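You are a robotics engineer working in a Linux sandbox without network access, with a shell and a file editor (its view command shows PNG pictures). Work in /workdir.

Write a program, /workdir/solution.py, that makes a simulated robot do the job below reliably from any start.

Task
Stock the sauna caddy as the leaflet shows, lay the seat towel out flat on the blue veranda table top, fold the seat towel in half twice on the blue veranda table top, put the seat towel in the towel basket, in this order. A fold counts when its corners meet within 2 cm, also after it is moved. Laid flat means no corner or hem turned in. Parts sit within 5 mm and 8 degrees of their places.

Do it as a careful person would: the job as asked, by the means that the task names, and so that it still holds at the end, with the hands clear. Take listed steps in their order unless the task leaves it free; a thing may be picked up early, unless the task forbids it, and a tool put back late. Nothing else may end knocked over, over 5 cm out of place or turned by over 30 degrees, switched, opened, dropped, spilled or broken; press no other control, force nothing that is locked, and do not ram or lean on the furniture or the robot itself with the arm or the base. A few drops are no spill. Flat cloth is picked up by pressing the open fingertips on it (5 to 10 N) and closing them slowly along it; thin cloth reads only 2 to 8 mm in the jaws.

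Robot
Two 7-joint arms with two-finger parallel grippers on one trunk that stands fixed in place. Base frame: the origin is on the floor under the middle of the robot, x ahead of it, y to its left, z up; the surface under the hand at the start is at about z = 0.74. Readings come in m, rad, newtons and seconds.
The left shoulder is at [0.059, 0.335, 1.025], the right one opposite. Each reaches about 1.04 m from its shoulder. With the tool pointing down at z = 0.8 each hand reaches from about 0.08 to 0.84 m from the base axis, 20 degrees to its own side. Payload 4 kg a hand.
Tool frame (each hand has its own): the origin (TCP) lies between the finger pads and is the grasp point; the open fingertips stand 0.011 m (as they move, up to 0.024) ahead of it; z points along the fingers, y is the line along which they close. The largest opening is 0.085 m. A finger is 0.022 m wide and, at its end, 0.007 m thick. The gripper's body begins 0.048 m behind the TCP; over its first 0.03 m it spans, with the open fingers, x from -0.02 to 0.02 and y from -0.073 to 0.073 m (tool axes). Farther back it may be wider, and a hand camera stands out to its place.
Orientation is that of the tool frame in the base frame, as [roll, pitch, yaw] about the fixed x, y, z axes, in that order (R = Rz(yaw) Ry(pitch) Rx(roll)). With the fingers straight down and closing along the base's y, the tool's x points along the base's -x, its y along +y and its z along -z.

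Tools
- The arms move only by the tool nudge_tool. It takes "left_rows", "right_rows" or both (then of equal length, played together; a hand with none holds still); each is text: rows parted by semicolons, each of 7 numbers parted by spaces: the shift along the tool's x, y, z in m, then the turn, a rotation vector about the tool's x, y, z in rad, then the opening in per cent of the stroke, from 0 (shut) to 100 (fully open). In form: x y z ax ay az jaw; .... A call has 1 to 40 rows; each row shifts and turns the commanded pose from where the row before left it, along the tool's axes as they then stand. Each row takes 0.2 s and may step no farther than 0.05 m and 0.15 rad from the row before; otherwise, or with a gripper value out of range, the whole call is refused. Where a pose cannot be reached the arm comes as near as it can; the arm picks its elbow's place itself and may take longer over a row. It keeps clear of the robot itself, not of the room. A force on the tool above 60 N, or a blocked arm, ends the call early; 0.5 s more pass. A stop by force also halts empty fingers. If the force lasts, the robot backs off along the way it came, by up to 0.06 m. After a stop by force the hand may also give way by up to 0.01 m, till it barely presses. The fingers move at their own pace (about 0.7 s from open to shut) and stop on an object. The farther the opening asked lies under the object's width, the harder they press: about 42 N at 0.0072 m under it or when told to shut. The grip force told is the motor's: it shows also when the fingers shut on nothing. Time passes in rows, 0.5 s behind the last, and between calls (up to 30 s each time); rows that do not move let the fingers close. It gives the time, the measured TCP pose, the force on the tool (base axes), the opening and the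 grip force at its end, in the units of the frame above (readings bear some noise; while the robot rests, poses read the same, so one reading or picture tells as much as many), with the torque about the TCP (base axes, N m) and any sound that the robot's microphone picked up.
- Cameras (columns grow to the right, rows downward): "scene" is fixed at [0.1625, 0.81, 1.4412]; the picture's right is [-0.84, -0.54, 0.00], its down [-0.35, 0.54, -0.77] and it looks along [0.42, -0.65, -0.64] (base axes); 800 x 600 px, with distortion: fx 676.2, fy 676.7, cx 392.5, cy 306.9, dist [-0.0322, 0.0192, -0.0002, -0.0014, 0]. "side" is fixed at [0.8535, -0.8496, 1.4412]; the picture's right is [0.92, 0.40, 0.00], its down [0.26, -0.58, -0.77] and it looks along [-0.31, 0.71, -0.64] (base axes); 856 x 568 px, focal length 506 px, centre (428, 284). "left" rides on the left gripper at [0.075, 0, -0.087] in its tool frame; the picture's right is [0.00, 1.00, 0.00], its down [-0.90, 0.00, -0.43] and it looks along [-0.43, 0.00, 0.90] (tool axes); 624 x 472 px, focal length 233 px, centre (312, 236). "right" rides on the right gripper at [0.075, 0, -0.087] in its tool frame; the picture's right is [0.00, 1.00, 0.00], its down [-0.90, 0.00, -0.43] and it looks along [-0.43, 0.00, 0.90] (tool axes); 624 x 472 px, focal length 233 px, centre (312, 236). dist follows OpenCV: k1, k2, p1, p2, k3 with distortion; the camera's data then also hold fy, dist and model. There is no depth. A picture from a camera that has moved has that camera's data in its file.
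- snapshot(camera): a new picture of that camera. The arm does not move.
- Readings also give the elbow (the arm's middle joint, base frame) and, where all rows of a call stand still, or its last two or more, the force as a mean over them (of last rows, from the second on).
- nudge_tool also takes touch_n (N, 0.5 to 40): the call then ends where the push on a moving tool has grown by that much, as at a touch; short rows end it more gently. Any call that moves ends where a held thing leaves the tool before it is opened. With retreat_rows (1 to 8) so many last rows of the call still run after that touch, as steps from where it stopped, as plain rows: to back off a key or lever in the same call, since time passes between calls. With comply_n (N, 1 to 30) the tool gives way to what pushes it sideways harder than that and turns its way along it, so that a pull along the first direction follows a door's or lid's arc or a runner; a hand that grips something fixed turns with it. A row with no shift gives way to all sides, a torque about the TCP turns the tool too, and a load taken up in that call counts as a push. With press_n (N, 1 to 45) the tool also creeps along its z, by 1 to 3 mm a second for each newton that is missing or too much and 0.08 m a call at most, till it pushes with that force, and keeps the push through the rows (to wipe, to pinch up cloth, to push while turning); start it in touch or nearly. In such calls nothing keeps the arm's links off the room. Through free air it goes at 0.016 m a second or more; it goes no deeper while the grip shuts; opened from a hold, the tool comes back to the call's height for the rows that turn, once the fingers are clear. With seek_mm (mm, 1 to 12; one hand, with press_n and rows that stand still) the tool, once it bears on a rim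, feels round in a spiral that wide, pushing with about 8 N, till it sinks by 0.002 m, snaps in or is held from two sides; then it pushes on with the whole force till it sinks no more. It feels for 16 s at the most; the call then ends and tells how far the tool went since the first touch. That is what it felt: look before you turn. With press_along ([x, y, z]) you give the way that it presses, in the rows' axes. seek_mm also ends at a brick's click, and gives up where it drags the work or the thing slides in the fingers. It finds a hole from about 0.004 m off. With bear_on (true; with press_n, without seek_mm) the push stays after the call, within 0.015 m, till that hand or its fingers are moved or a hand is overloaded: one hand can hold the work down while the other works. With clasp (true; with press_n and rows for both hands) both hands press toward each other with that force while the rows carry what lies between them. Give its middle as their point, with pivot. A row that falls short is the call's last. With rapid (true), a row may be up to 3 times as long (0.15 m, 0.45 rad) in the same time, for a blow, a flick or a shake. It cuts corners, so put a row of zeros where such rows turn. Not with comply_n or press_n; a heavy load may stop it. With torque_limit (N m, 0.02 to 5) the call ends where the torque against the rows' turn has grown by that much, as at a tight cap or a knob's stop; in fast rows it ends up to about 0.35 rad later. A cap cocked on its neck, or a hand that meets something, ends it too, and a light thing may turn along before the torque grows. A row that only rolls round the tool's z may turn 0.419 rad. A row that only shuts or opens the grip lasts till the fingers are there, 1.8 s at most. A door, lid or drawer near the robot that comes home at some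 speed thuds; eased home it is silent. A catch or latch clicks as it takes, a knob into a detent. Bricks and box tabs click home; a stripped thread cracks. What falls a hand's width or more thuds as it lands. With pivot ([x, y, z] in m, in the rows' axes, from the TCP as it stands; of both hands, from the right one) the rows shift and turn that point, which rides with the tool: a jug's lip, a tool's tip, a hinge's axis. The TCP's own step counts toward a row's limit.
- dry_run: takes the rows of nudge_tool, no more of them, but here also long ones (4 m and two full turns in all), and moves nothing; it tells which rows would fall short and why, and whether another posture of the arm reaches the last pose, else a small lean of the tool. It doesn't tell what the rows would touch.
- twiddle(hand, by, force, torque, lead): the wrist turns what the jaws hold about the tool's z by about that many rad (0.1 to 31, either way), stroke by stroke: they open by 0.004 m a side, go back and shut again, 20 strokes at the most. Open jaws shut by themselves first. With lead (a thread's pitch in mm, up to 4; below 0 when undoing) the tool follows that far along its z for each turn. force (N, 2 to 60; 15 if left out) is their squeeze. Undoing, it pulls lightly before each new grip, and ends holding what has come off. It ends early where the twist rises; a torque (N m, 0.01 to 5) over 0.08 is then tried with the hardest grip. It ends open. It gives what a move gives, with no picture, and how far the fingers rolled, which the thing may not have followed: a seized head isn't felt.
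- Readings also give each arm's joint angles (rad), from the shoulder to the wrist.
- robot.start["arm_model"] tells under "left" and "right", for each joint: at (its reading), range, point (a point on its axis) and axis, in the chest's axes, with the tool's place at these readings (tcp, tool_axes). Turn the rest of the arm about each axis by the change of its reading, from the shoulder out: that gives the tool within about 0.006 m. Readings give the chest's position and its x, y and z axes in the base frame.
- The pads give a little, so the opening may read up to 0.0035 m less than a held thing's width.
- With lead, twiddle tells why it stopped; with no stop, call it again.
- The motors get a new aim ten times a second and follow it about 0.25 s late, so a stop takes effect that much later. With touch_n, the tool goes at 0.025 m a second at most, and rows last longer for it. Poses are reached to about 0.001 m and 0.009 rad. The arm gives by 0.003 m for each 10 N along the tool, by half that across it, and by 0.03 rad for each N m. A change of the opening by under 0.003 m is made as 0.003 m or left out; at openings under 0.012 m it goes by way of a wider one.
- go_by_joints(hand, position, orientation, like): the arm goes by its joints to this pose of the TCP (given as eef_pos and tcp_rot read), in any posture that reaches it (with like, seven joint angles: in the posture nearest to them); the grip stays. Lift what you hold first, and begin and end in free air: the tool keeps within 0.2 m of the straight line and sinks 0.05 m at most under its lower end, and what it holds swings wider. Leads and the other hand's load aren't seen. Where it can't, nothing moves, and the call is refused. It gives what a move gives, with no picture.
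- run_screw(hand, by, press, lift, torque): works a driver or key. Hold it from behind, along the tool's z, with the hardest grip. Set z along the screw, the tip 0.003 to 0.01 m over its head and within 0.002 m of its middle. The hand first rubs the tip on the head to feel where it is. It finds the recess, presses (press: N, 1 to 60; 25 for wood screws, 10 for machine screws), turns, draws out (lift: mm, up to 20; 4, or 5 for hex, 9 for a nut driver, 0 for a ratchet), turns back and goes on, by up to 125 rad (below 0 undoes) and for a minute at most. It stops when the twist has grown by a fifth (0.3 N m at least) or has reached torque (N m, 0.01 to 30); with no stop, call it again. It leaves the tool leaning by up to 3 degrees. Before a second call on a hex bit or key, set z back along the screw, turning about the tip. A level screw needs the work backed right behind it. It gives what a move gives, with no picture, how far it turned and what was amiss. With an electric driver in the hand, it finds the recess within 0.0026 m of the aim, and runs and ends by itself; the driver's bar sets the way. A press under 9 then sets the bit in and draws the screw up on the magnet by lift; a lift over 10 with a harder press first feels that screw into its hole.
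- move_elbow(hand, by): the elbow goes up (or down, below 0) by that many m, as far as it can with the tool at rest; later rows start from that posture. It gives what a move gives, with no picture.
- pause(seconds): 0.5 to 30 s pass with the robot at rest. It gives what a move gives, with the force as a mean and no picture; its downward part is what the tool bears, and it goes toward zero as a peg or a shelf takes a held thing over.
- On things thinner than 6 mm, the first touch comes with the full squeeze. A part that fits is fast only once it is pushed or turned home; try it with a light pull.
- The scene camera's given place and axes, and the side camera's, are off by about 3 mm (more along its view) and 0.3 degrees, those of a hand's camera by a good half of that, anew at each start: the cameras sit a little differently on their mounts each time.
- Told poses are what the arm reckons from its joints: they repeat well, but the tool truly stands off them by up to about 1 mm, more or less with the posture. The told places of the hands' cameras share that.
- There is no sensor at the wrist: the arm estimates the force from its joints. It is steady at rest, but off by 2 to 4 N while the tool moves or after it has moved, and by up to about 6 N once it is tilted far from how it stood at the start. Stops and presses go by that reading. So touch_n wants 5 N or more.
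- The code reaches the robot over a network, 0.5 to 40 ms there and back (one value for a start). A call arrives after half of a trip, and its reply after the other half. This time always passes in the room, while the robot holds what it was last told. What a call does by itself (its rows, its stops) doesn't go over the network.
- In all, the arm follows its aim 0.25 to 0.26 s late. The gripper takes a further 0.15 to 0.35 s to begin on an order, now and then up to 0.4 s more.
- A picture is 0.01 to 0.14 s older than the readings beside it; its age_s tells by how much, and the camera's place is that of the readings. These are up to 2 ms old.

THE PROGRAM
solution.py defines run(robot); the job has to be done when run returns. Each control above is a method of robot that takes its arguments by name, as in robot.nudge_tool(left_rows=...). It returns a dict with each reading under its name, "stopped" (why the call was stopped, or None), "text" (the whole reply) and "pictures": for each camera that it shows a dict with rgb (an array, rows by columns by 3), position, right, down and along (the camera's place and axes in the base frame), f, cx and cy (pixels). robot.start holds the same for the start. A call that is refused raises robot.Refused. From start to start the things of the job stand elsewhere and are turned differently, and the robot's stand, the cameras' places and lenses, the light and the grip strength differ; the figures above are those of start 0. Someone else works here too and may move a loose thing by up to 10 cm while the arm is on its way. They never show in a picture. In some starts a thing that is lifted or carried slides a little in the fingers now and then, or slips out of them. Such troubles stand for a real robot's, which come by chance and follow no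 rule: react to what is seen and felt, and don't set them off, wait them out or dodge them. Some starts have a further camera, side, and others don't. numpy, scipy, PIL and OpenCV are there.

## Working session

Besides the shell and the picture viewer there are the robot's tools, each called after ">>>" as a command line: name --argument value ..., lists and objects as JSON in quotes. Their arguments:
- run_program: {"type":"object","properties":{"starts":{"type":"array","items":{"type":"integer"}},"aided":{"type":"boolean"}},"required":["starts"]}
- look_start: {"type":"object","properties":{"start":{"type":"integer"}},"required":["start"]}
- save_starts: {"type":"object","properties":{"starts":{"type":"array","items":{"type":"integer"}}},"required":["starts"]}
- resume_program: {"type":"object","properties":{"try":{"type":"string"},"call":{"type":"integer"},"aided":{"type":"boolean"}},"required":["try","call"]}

Start 0 reads:
t: 0.0
left_eef_pos: [0.4982, 0.2164, 1.0273]
left_tcp_rot: [-3.141, 0.0, -3.141]
left_ft_force: [0.0, 0.0, 0.0]
left_wrist_torque: [0.0, 0.0, 0.0]
left_gripper_width: 0.0853
left_finger_force: 0.0
left_joint angles: [-0.126, 0.422, -0.569, 1.456, 0.229, 1.33, 2.684]
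left_elbow: [0.2271, 0.358, 1.41]
right_eef_pos: [0.5087, -0.19, 1.0135]
right_tcp_rot: [3.142, -0.002, 3.141]
right_ft_force: [0.0, 0.0, 0.0]
right_wrist_torque: [0.0, 0.0, 0.0]
right_gripper_width: 0.0853
right_finger_force: 0.1
right_joint angles: [-0.23, 0.562, -0.894, 1.419, 0.436, 1.368, 2.466]
right_elbow: [0.2719, -0.388, 1.384]
chest position: [0.0, -0.0002, 1.0247]
chest axes: [[1.0, 0.0, 0.0], [0.0, 1.0, 0.0], [0.0, 0.0, 1.0]]
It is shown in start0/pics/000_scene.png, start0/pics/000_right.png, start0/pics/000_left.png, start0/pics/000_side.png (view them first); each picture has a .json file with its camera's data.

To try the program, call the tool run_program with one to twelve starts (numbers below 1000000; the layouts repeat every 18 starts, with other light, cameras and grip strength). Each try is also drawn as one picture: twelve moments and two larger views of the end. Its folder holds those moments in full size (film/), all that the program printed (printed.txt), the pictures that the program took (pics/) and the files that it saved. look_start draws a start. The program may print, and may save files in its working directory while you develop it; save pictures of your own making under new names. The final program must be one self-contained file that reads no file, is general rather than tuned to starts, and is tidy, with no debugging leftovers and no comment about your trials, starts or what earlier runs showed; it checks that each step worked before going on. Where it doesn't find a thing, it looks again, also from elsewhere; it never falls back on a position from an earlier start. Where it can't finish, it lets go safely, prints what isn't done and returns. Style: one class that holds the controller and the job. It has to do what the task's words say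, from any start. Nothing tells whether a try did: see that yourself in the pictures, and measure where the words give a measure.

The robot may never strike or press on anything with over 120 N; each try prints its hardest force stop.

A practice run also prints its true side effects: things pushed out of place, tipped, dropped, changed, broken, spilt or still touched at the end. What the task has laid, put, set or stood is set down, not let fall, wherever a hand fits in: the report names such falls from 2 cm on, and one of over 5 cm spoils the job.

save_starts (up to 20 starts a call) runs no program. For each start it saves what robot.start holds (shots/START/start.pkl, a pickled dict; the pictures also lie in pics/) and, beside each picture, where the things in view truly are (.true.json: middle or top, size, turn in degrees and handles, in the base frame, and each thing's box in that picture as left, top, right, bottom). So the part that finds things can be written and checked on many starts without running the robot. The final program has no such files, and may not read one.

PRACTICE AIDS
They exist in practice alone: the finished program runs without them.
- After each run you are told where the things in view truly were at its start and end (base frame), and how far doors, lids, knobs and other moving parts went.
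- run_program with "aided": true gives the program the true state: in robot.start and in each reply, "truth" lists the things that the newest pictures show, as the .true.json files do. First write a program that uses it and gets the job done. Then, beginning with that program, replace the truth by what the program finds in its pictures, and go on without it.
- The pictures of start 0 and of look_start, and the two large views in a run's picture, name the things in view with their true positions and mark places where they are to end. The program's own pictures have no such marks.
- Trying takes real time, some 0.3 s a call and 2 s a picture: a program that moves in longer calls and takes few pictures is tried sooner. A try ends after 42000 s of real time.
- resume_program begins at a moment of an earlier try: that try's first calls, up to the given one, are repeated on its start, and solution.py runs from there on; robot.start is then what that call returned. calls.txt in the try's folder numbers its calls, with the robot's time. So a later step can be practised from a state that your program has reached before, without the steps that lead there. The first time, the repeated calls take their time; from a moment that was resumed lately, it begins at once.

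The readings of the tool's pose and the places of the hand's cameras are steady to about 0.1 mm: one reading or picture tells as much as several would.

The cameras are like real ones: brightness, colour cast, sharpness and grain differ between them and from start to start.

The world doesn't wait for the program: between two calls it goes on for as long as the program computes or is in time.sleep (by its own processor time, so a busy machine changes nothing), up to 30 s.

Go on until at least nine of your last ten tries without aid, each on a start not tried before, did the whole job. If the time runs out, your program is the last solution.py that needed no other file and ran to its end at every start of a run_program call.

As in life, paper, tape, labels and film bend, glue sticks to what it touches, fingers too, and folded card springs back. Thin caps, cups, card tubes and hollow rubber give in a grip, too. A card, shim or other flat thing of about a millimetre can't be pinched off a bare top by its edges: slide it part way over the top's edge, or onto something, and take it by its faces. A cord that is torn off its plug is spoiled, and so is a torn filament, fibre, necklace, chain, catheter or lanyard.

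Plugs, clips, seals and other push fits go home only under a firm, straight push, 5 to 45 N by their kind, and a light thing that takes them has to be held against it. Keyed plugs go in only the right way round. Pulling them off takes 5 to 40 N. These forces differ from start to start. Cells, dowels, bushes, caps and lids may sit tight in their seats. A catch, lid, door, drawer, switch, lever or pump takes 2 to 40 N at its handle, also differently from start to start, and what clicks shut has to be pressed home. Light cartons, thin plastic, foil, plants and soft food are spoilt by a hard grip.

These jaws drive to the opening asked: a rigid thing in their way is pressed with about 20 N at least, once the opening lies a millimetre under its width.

```bash
cd /workdir; ls -laR . | head -50; cat start0/pics/*.json; nproc; free -g; python3 -c "import cv2, numpy, scipy, sys; print(cv2.__version__, numpy.__version__, scipy.__version__, sys.version)"; pip list 2>/dev/null
```

```text
.:
total 16
drwxr-xr-x  4 agent agent 4096 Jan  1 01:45 .
drwxr-xr-x 22 root  root  4096 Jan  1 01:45 ..
drwxr-xr-x  2 agent agent 4096 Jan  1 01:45 pics
drwxr-xr-x  3 agent agent 4096 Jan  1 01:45 start0

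./pics:
total 8
drwxr-xr-x 2 agent agent 4096 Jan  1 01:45 .
drwxr-xr-x 4 agent agent 4096 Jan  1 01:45 ..

./start0:
total 12
drwxr-xr-x 3 agent agent 4096 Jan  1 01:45 .
drwxr-xr-x 4 agent agent 4096 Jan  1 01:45 ..
drwxr-xr-x 2 agent agent 4096 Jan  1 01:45 pics

./start0/pics:
total 2392
drwxr-xr-x 2 agent agent   4096 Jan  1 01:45 .
drwxr-xr-x 3 agent agent   4096 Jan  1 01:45 ..
-rw-r--r-- 1 agent agent    193 Jan  1  1970 000_left.json
-rw-r--r-- 1 agent agent 480100 Jan  1  1970 000_left.png
-rw-r--r-- 1 agent agent    196 Jan  1  1970 000_right.json
-rw-r--r-- 1 agent agent 452923 Jan  1  1970 000_right.png
-rw-r--r-- 1 agent agent    276 Jan  1  1970 000_scene.json
-rw-r--r-- 1 agent agent 762809 Jan  1  1970 000_scene.png
-rw-r--r-- 1 agent agent    195 Jan  1  1970 000_side.json
-rw-r--r-- 1 agent agent 719079 Jan  1  1970 000_side.png
{"position": [0.4236, 0.2156, 1.1153], "right": [0.0008, 1.0, -0.0002], "down": [0.9028, -0.0007, 0.43], "along": [0.43, -0.0005, -0.9028], "f": 232.8, "cx": 312.0, "cy": 236.0, "age_s": 0.026}{"position": [0.4341, -0.1907, 1.1003], "right": [0.0009, 1.0, 0.0009], "down": [0.9032, -0.0012, 0.4293], "along": [0.4293, 0.0003, -0.9032], "f": 232.8, "cx": 312.0, "cy": 236.0, "age_s": 0.039}{"position": [0.1625, 0.81, 1.4412], "right": [-0.8403, -0.5422, 0.0], "down": [-0.3463, 0.5367, -0.7694], "along": [0.4172, -0.6465, -0.6387], "f": 676.2, "cx": 392.5, "cy": 306.9, "fy": 676.7, "dist": [-0.0322, 0.0192, -0.0002, -0.0014, 0], "model": "radial", "age_s": 0.08}{"position": [0.8535, -0.8496, 1.4412], "right": [0.916, 0.4011, 0.0], "down": [0.2554, -0.5833, -0.771], "along": [-0.3093, 0.7063, -0.6368], "f": 506.5, "cx": 428.0, "cy": 284.0, "age_s": 0.12}2
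               total        used        free      shared  buff/cache   available
Mem:               3           0           3           0           0           3
Swap:              0           0           0
4.12.0 2.3.5 1.16.1 3.13.15 (main, Aug  5 2026, 12:25:43) [GCC 15.3.0]
```

View /workdir/start0/pics/000_scene.png

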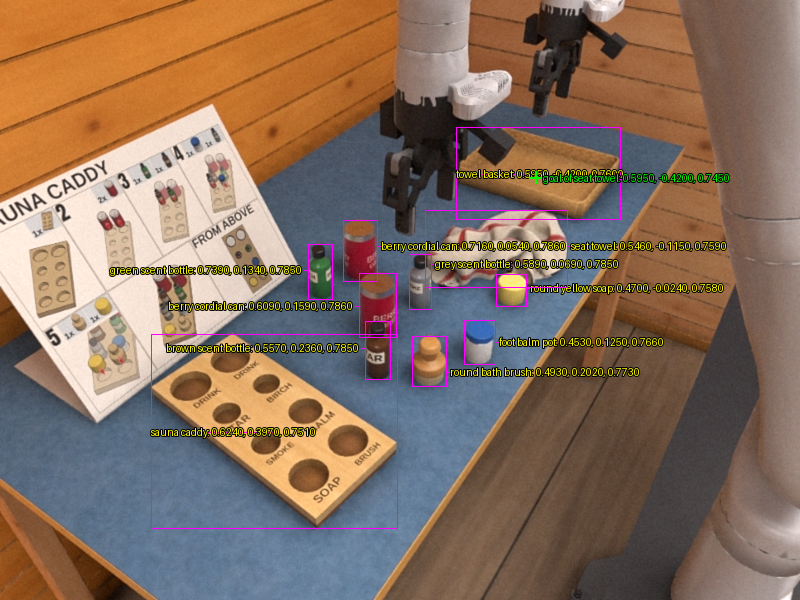

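View /workdir/start0/pics/000_right.png

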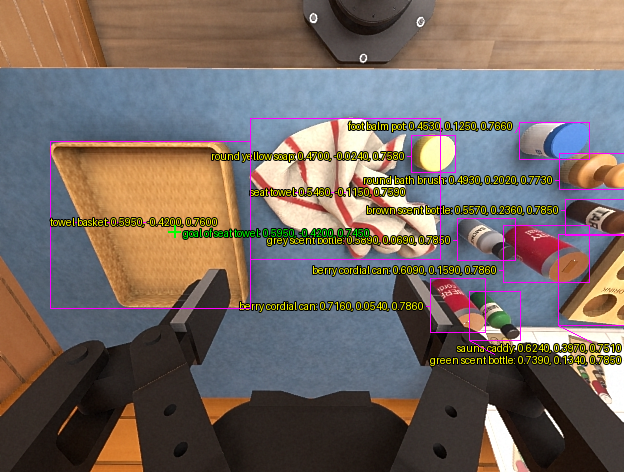

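View /workdir/start0/pics/000_left.png

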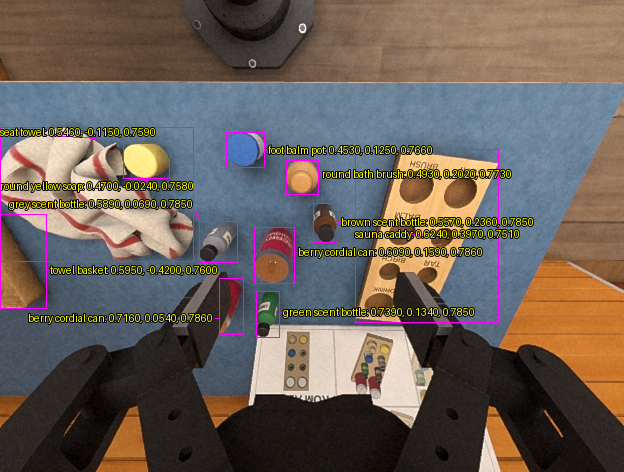

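View /workdir/start0/pics/000_side.png

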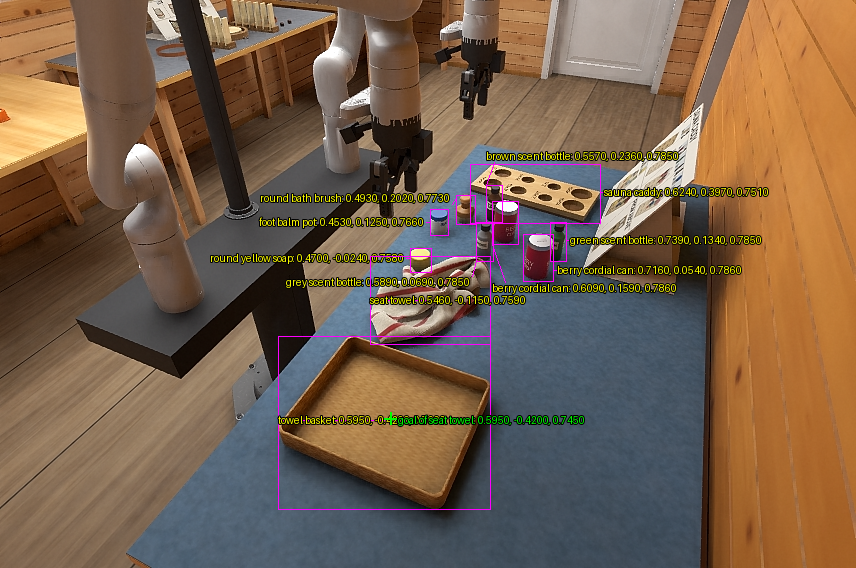

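>>> save_starts --starts '[0,1,2,3,4,5,6,7,8,9,10,11,12,13,14,15,16,17]'

```text
shots/0: start.pkl, pics/000_scene.true.json, pics/000_right.true.json, pics/000_left.true.json, pics/000_side.true.json
shots/1: start.pkl, pics/000_scene.true.json, pics/000_right.true.json, pics/000_left.true.json, pics/000_side.true.json
shots/2: start.pkl, pics/000_scene.true.json, pics/000_right.true.json, pics/000_left.true.json, pics/000_side.true.json
shots/3: start.pkl, pics/000_scene.true.json, pics/000_right.true.json, pics/000_left.true.json, pics/000_side.true.json
shots/4: start.pkl, pics/000_scene.true.json, pics/000_right.true.json, pics/000_left.true.json, pics/000_side.true.json
shots/5: start.pkl, pics/000_scene.true.json, pics/000_right.true.json, pics/000_left.true.json, pics/000_side.true.json
shots/6: start.pkl, pics/000_scene.true.json, pics/000_right.true.json, pics/000_left.true.json, pics/000_side.true.json
shots/7: start.pkl, pics/000_scene.true.json, pics/000_right.true.json, pics/000_left.true.json, pics/000_side.true.json
shots/8: start.pkl, pics/000_scene.true.json, pics/000_right.true.json, pics/000_left.true.json, pics/000_side.true.json
shots/9: start.pkl, pics/000_scene.true.json, pics/000_right.true.json, pics/000_left.true.json, pics/000_side.true.json
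shots/10: start.pkl, pics/000_scene.true.json, pics/000_right.true.json, pics/000_left.true.json, pics/000_side.true.json
shots/11: start.pkl, pics/000_scene.true.json, pics/000_right.true.json, pics/000_left.true.json, pics/000_side.true.json
shots/12: start.pkl, pics/000_scene.true.json, pics/000_right.true.json, pics/000_left.true.json, pics/000_side.true.json
shots/13: start.pkl, pics/000_scene.true.json, pics/000_right.true.json, pics/000_left.true.json, pics/000_side.true.json
shots/14: start.pkl, pics/000_scene.true.json, pics/000_right.true.json, pics/000_left.true.json, pics/000_side.true.json
shots/15: start.pkl, pics/000_scene.true.json, pics/000_right.true.json, pics/000_left.true.json, pics/000_side.true.json
shots/16: start.pkl, pics/000_scene.true.json, pics/000_right.true.json, pics/000_left.true.json, pics/000_side.true.json
shots/17: start.pkl, pics/000_scene.true.json, pics/000_right.true.json, pics/000_left.true.json, pics/000_side.true.json
```

```bash
cd /workdir; ls -R shots | head -40; which gcc g++ cc; python3 -m pip list 2>/dev/null; ls /usr/local/lib/python3*/site-packages
```

```text
shots:
0
1
10
11
12
13
14
15
16
17
2
3
4
5
6
7
8
9

shots/0:
pics
start.pkl

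shots/0/pics:
000_left.json
000_left.png
000_left.true.json
000_right.json
000_right.png
000_right.true.json
000_scene.json
000_scene.png
000_scene.true.json
000_side.json
000_side.png
000_side.true.json

shots/1:
picswhich: no gcc in (/usr/local/sbin:/usr/local/bin:/usr/sbin:/usr/bin:/sbin:/bin)
which: no g++ in (/usr/local/sbin:/usr/local/bin:/usr/sbin:/usr/bin:/sbin:/bin)
which: no cc in (/usr/local/sbin:/usr/local/bin:/usr/sbin:/usr/bin:/sbin:/bin)
```

```bash
cd /workdir; cat shots/0/pics/000_scene.true.json; echo; python3 -c "
import pickle
d=pickle.load(open('shots/0/start.pkl','rb'))
for k,v in d.items():
    if k=='pictures':
        for c,p in v.items(): print(c,{a:(b if a!='rgb' else b.shape) for a,b in p.items()})
    else: print(k,repr(v))
"; python3 -c "
import sys,os
for p in sys.path:
    if os.path.isdir(p) and 'site-' in p: print(p,os.listdir(p))"
```

```text
{"time_s": 0.0, "things": [{"name": "sauna caddy", "centre": [0.624, 0.397, 0.751], "size": [0.144, 0.32, 0.022], "yaw": -97.0, "tilt": 0, "foot_top_z": [0.74, 0.762], "box": [151, 334, 397, 528]}, {"name": "brown scent bottle", "centre": [0.557, 0.236, 0.785], "size": [0.034, 0.034, 0.09], "yaw": -179.0, "tilt": 0, "foot_top_z": [0.74, 0.83], "box": [365, 321, 390, 379]}, {"name": "green scent bottle", "centre": [0.739, 0.134, 0.785], "size": [0.034, 0.034, 0.09], "yaw": -42.0, "tilt": 0, "foot_top_z": [0.74, 0.83], "box": [308, 244, 332, 299]}, {"name": "grey scent bottle", "centre": [0.589, 0.069, 0.785], "size": [0.034, 0.034, 0.09], "yaw": 160.0, "tilt": 0, "foot_top_z": [0.74, 0.83], "box": [409, 254, 431, 309]}, {"name": "foot balm pot", "centre": [0.453, 0.125, 0.766], "size": [0.042, 0.042, 0.052], "yaw": 87.0, "tilt": 0, "foot_top_z": [0.74, 0.792], "box": [464, 320, 495, 364]}, {"name":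 "round yellow soap", "centre": [0.47, -0.024, 0.758], "size": [0.046, 0.046, 0.036], "yaw": 64.0, "tilt": 0, "foot_top_z": [0.74, 0.776], "box": [496, 274, 526, 306]}, {"name": "round bath brush", "centre": [0.493, 0.202, 0.773], "size": [0.048, 0.048, 0.066], "yaw": 22.0, "tilt": 0, "foot_top_z": [0.74, 0.806], "box": [412, 336, 446, 386]}, {"name": "berry cordial can", "centre": [0.609, 0.159, 0.786], "size": [0.053, 0.053, 0.092], "yaw": -103.0, "tilt": 0, "foot_top_z": [0.74, 0.832], "box": [359, 273, 396, 337]}, {"name": "berry cordial can", "centre": [0.716, 0.054, 0.786], "size": [0.053, 0.053, 0.092], "yaw": 119.0, "tilt": 0, "foot_top_z": [0.74, 0.832], "box": [343, 220, 377, 281]}, {"name": "seat towel", "centre": [0.546, -0.115, 0.759], "corners": [[0.429, -0.126, 0.75], [0.507, -0.282, 0.752], [0.636, -0.107, 0.763], [0.572, 0.015, 0.752]], "top_z": 0.802, "own_corners": [[0.556, -0.01, 0.741], [0.611, -0.158, 0.741], [0.492, -0.231, 0.742], [0.447, -0.064, 0.756]], "lies_open": 0.27, "box": [425, 210, 567, 287]}, {"name": "blue veranda table top", "top": [0.72, -0.05, 0.74], "size": [1.39, 0.69], "yaw": -90.0}, {"name": "towel basket", "top": [0.595, -0.42, 0.745], "size": [0.215, 0.265], "yaw": -90.0}, {"name": "towel basket", "centre": [0.595, -0.42, 0.76], "size": [0.225, 0.275, 0.04], "yaw": -90.0, "tilt": 0, "foot_top_z": [0.74, 0.78], "box": [456, 127, 620, 219]}]}
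stopped None
text 't: 0.0\nleft_eef_pos: [0.4982, 0.2164, 1.0273]\nleft_tcp_rot: [-3.141, 0.0, -3.141]\nleft_ft_force: [0.0, 0.0, 0.0]\nleft_wrist_torque: [0.0, 0.0, 0.0]\nleft_gripper_width: 0.0853\nleft_finger_force: 0.0\nleft_joint angles: [-0.126, 0.422, -0.569, 1.456, 0.229, 1.33, 2.684]\nleft_elbow: [0.2271, 0.358, 1.41]\nright_eef_pos: [0.5087, -0.19, 1.0135]\nright_tcp_rot: [3.142, -0.002, 3.141]\nright_ft_force: [0.0, 0.0, 0.0]\nright_wrist_torque: [0.0, 0.0, 0.0]\nright_gripper_width: 0.0853\nright_finger_force: 0.1\nright_joint angles: [-0.23, 0.562, -0.894, 1.419, 0.436, 1.368, 2.466]\nright_elbow: [0.2719, -0.388, 1.384]\nchest position: [0.0, -0.0002, 1.0247]\nchest axes: [[1.0, 0.0, 0.0], [0.0, 1.0, 0.0], [0.0, 0.0, 1.0]]'
t 0.0
left_eef_pos [0.4982, 0.2164, 1.0273]
left_tcp_rot [-3.141, 0.0, -3.141]
left_ft_force [0.0, 0.0, 0.0]
left_wrist_torque [0.0, 0.0, 0.0]
left_gripper_width 0.0853
left_finger_force 0.0
left_joint angles [-0.126, 0.422, -0.569, 1.456, 0.229, 1.33, 2.684]
left_elbow [0.2271, 0.358, 1.41]
right_eef_pos [0.5087, -0.19, 1.0135]
right_tcp_rot [3.142, -0.002, 3.141]
right_ft_force [0.0, 0.0, 0.0]
right_wrist_torque [0.0, 0.0, 0.0]
right_gripper_width 0.0853
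right_finger_force 0.1
right_joint angles [-0.23, 0.562, -0.894, 1.419, 0.436, 1.368, 2.466]
right_elbow [0.2719, -0.388, 1.384]
chest position [0.0, -0.0002, 1.0247]
chest axes [[1.0, 0.0, 0.0], [0.0, 1.0, 0.0], [0.0, 0.0, 1.0]]
scene {'position': array([0.1625, 0.81  , 1.4412]), 'right': array([-0.8403, -0.5422,  0.    ]), 'down': array([-0.3463,  0.5367, -0.7694]), 'along': array([ 0.4172, -0.6465, -0.6387]), 'f': 676.2, 'cx': 392.5, 'cy': 306.9, 'fy': 676.7, 'dist': array([-0.0322,  0.0192, -0.0002, -0.0014,  0.    ]), 'model': 'radial', 'age_s': 0.08, 'rgb': (600, 800, 3)}
right {'position': array([ 0.4341, -0.1907,  1.1003]), 'right': array([9.e-04, 1.e+00, 9.e-04]), 'down': array([ 0.9032, -0.0012,  0.4293]), 'along': array([ 4.293e-01,  3.000e-04, -9.032e-01]), 'f': 232.8, 'cx': 312.0, 'cy': 236.0, 'age_s': 0.039, 'rgb': (472, 624, 3)}
left {'position': array([0.4236, 0.2156, 1.1153]), 'right': array([ 8.e-04,  1.e+00, -2.e-04]), 'down': array([ 9.028e-01, -7.000e-04,  4.300e-01]), 'along': array([ 4.300e-01, -5.000e-04, -9.028e-01]), 'f': 232.8, 'cx': 312.0, 'cy': 236.0, 'age_s': 0.026, 'rgb': (472, 624, 3)}
side {'position': array([ 0.8535, -0.8496,  1.4412]), 'right': array([0.916 , 0.4011, 0.    ]), 'down': array([ 0.2554, -0.5833, -0.771 ]), 'along': array([-0.3093,  0.7063, -0.6368]), 'f': 506.5, 'cx': 428.0, 'cy': 284.0, 'age_s': 0.12, 'rgb': (568, 856, 3)}
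arm_model {'left': {'at': [-0.12619, 0.42185, -0.56933, 1.4556, 0.22899, 1.33064, 2.68397], 'range': [[-3.05433, 3.05433], [-2.19911, 2.19911], [-3.05433, 3.05433], [0.03491, 2.53073], [-3.05433, 3.05433], [-2.04204, 2.04204], [-3.05433, 3.05433]], 'point': [[0.06, 0.33, -0.1284], [0.0593, 0.3353, 0.0], [0.144, 0.3525, 0.1919], [0.227, 0.3576, 0.3853], [0.4062, 0.2625, 0.3371], [0.4984, 0.2168, 0.3119], [0.4983, 0.2166, 0.1445]], 'axis': [[0.0, 0.0, -1.0], [-0.1259, 0.992, 0.0], [0.4062, 0.0516, 0.9123], [0.3818, 0.8975, -0.2207], [0.8714, -0.4292, -0.2378], [0.4418, 0.8971, -0.0003], [0.0, -0.0003, -1.0]], 'slides': [False, False, False, False, False, False, False], 'tcp': [0.4983, 0.2166, 0.0024], 'tool_axes': [[-1.0, -0.0001, 0.0], [-0.0001, 1.0, -0.0003], [0.0, -0.0003, -1.0]]}, 'right': {'at': [-0.22969, 0.56112, -0.89291, 1.4193, 0.43598, 1.36764, 2.46685], 'range': [[-3.05433, 3.05433], [-2.19911, 2.19911], [-3.05433, 3.05433], [0.03491, 2.53073], [-3.05433, 3.05433], [-2.04204, 2.04204], [-3.05433, 3.05433]], 'point': [[0.06, -0.33, -0.1284], [0.0588, -0.3352, 0.0], [0.1663, -0.3669, 0.1781], [0.2722, -0.3876, 0.3589], [0.4284, -0.2552, 0.3194], [0.5092, -0.1902, 0.298], [0.509, -0.19, 0.1305]], 'axis': [[0.0, 0.0, 1.0], [0.2276, 0.9738, 0.0], [-0.5182, 0.1211, -0.8467], [-0.4994, 0.7608, 0.4145], [-0.7646, -0.612, 0.2022], [-0.6247, 0.7809, 0.001], [0.0009, -0.0006, 1.0]], 'slides': [False, False, False, False, False, False, False], 'tcp': [0.5088, -0.1899, -0.0115], 'tool_axes': [[-1.0, -0.0001, 0.0009], [-0.0001, 1.0, 0.0006], [-0.0009, 0.0006, -1.0]]}}
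```

```bash
cd /workdir; mkdir -p dev v; python3 -c "
import cv2,numpy as np
for k in range(3):
    ims=[cv2.imread(f'shots/{i}/pics/000_scene.png') for i in range(6*k,6*k+6)]
    print([i.shape for i in ims])
    ims=[cv2.resize(i,(800,600)) for i in ims]
    cv2.imwrite(f'v/scenes{k}.png',np.vstack([np.hstack(ims[:2]),np.hstack(ims[2:4]),np.hstack(ims[4:])]))
"
```

```text
[(600, 800, 3), (600, 800, 3), (600, 800, 3), (600, 800, 3), (600, 800, 3), (600, 800, 3)]
[(600, 800, 3), (600, 800, 3), (600, 800, 3), (600, 800, 3), (600, 800, 3), (600, 800, 3)]
[(600, 800, 3), (600, 800, 3), (600, 800, 3), (600, 800, 3), (600, 800, 3), (600, 800, 3)]
```

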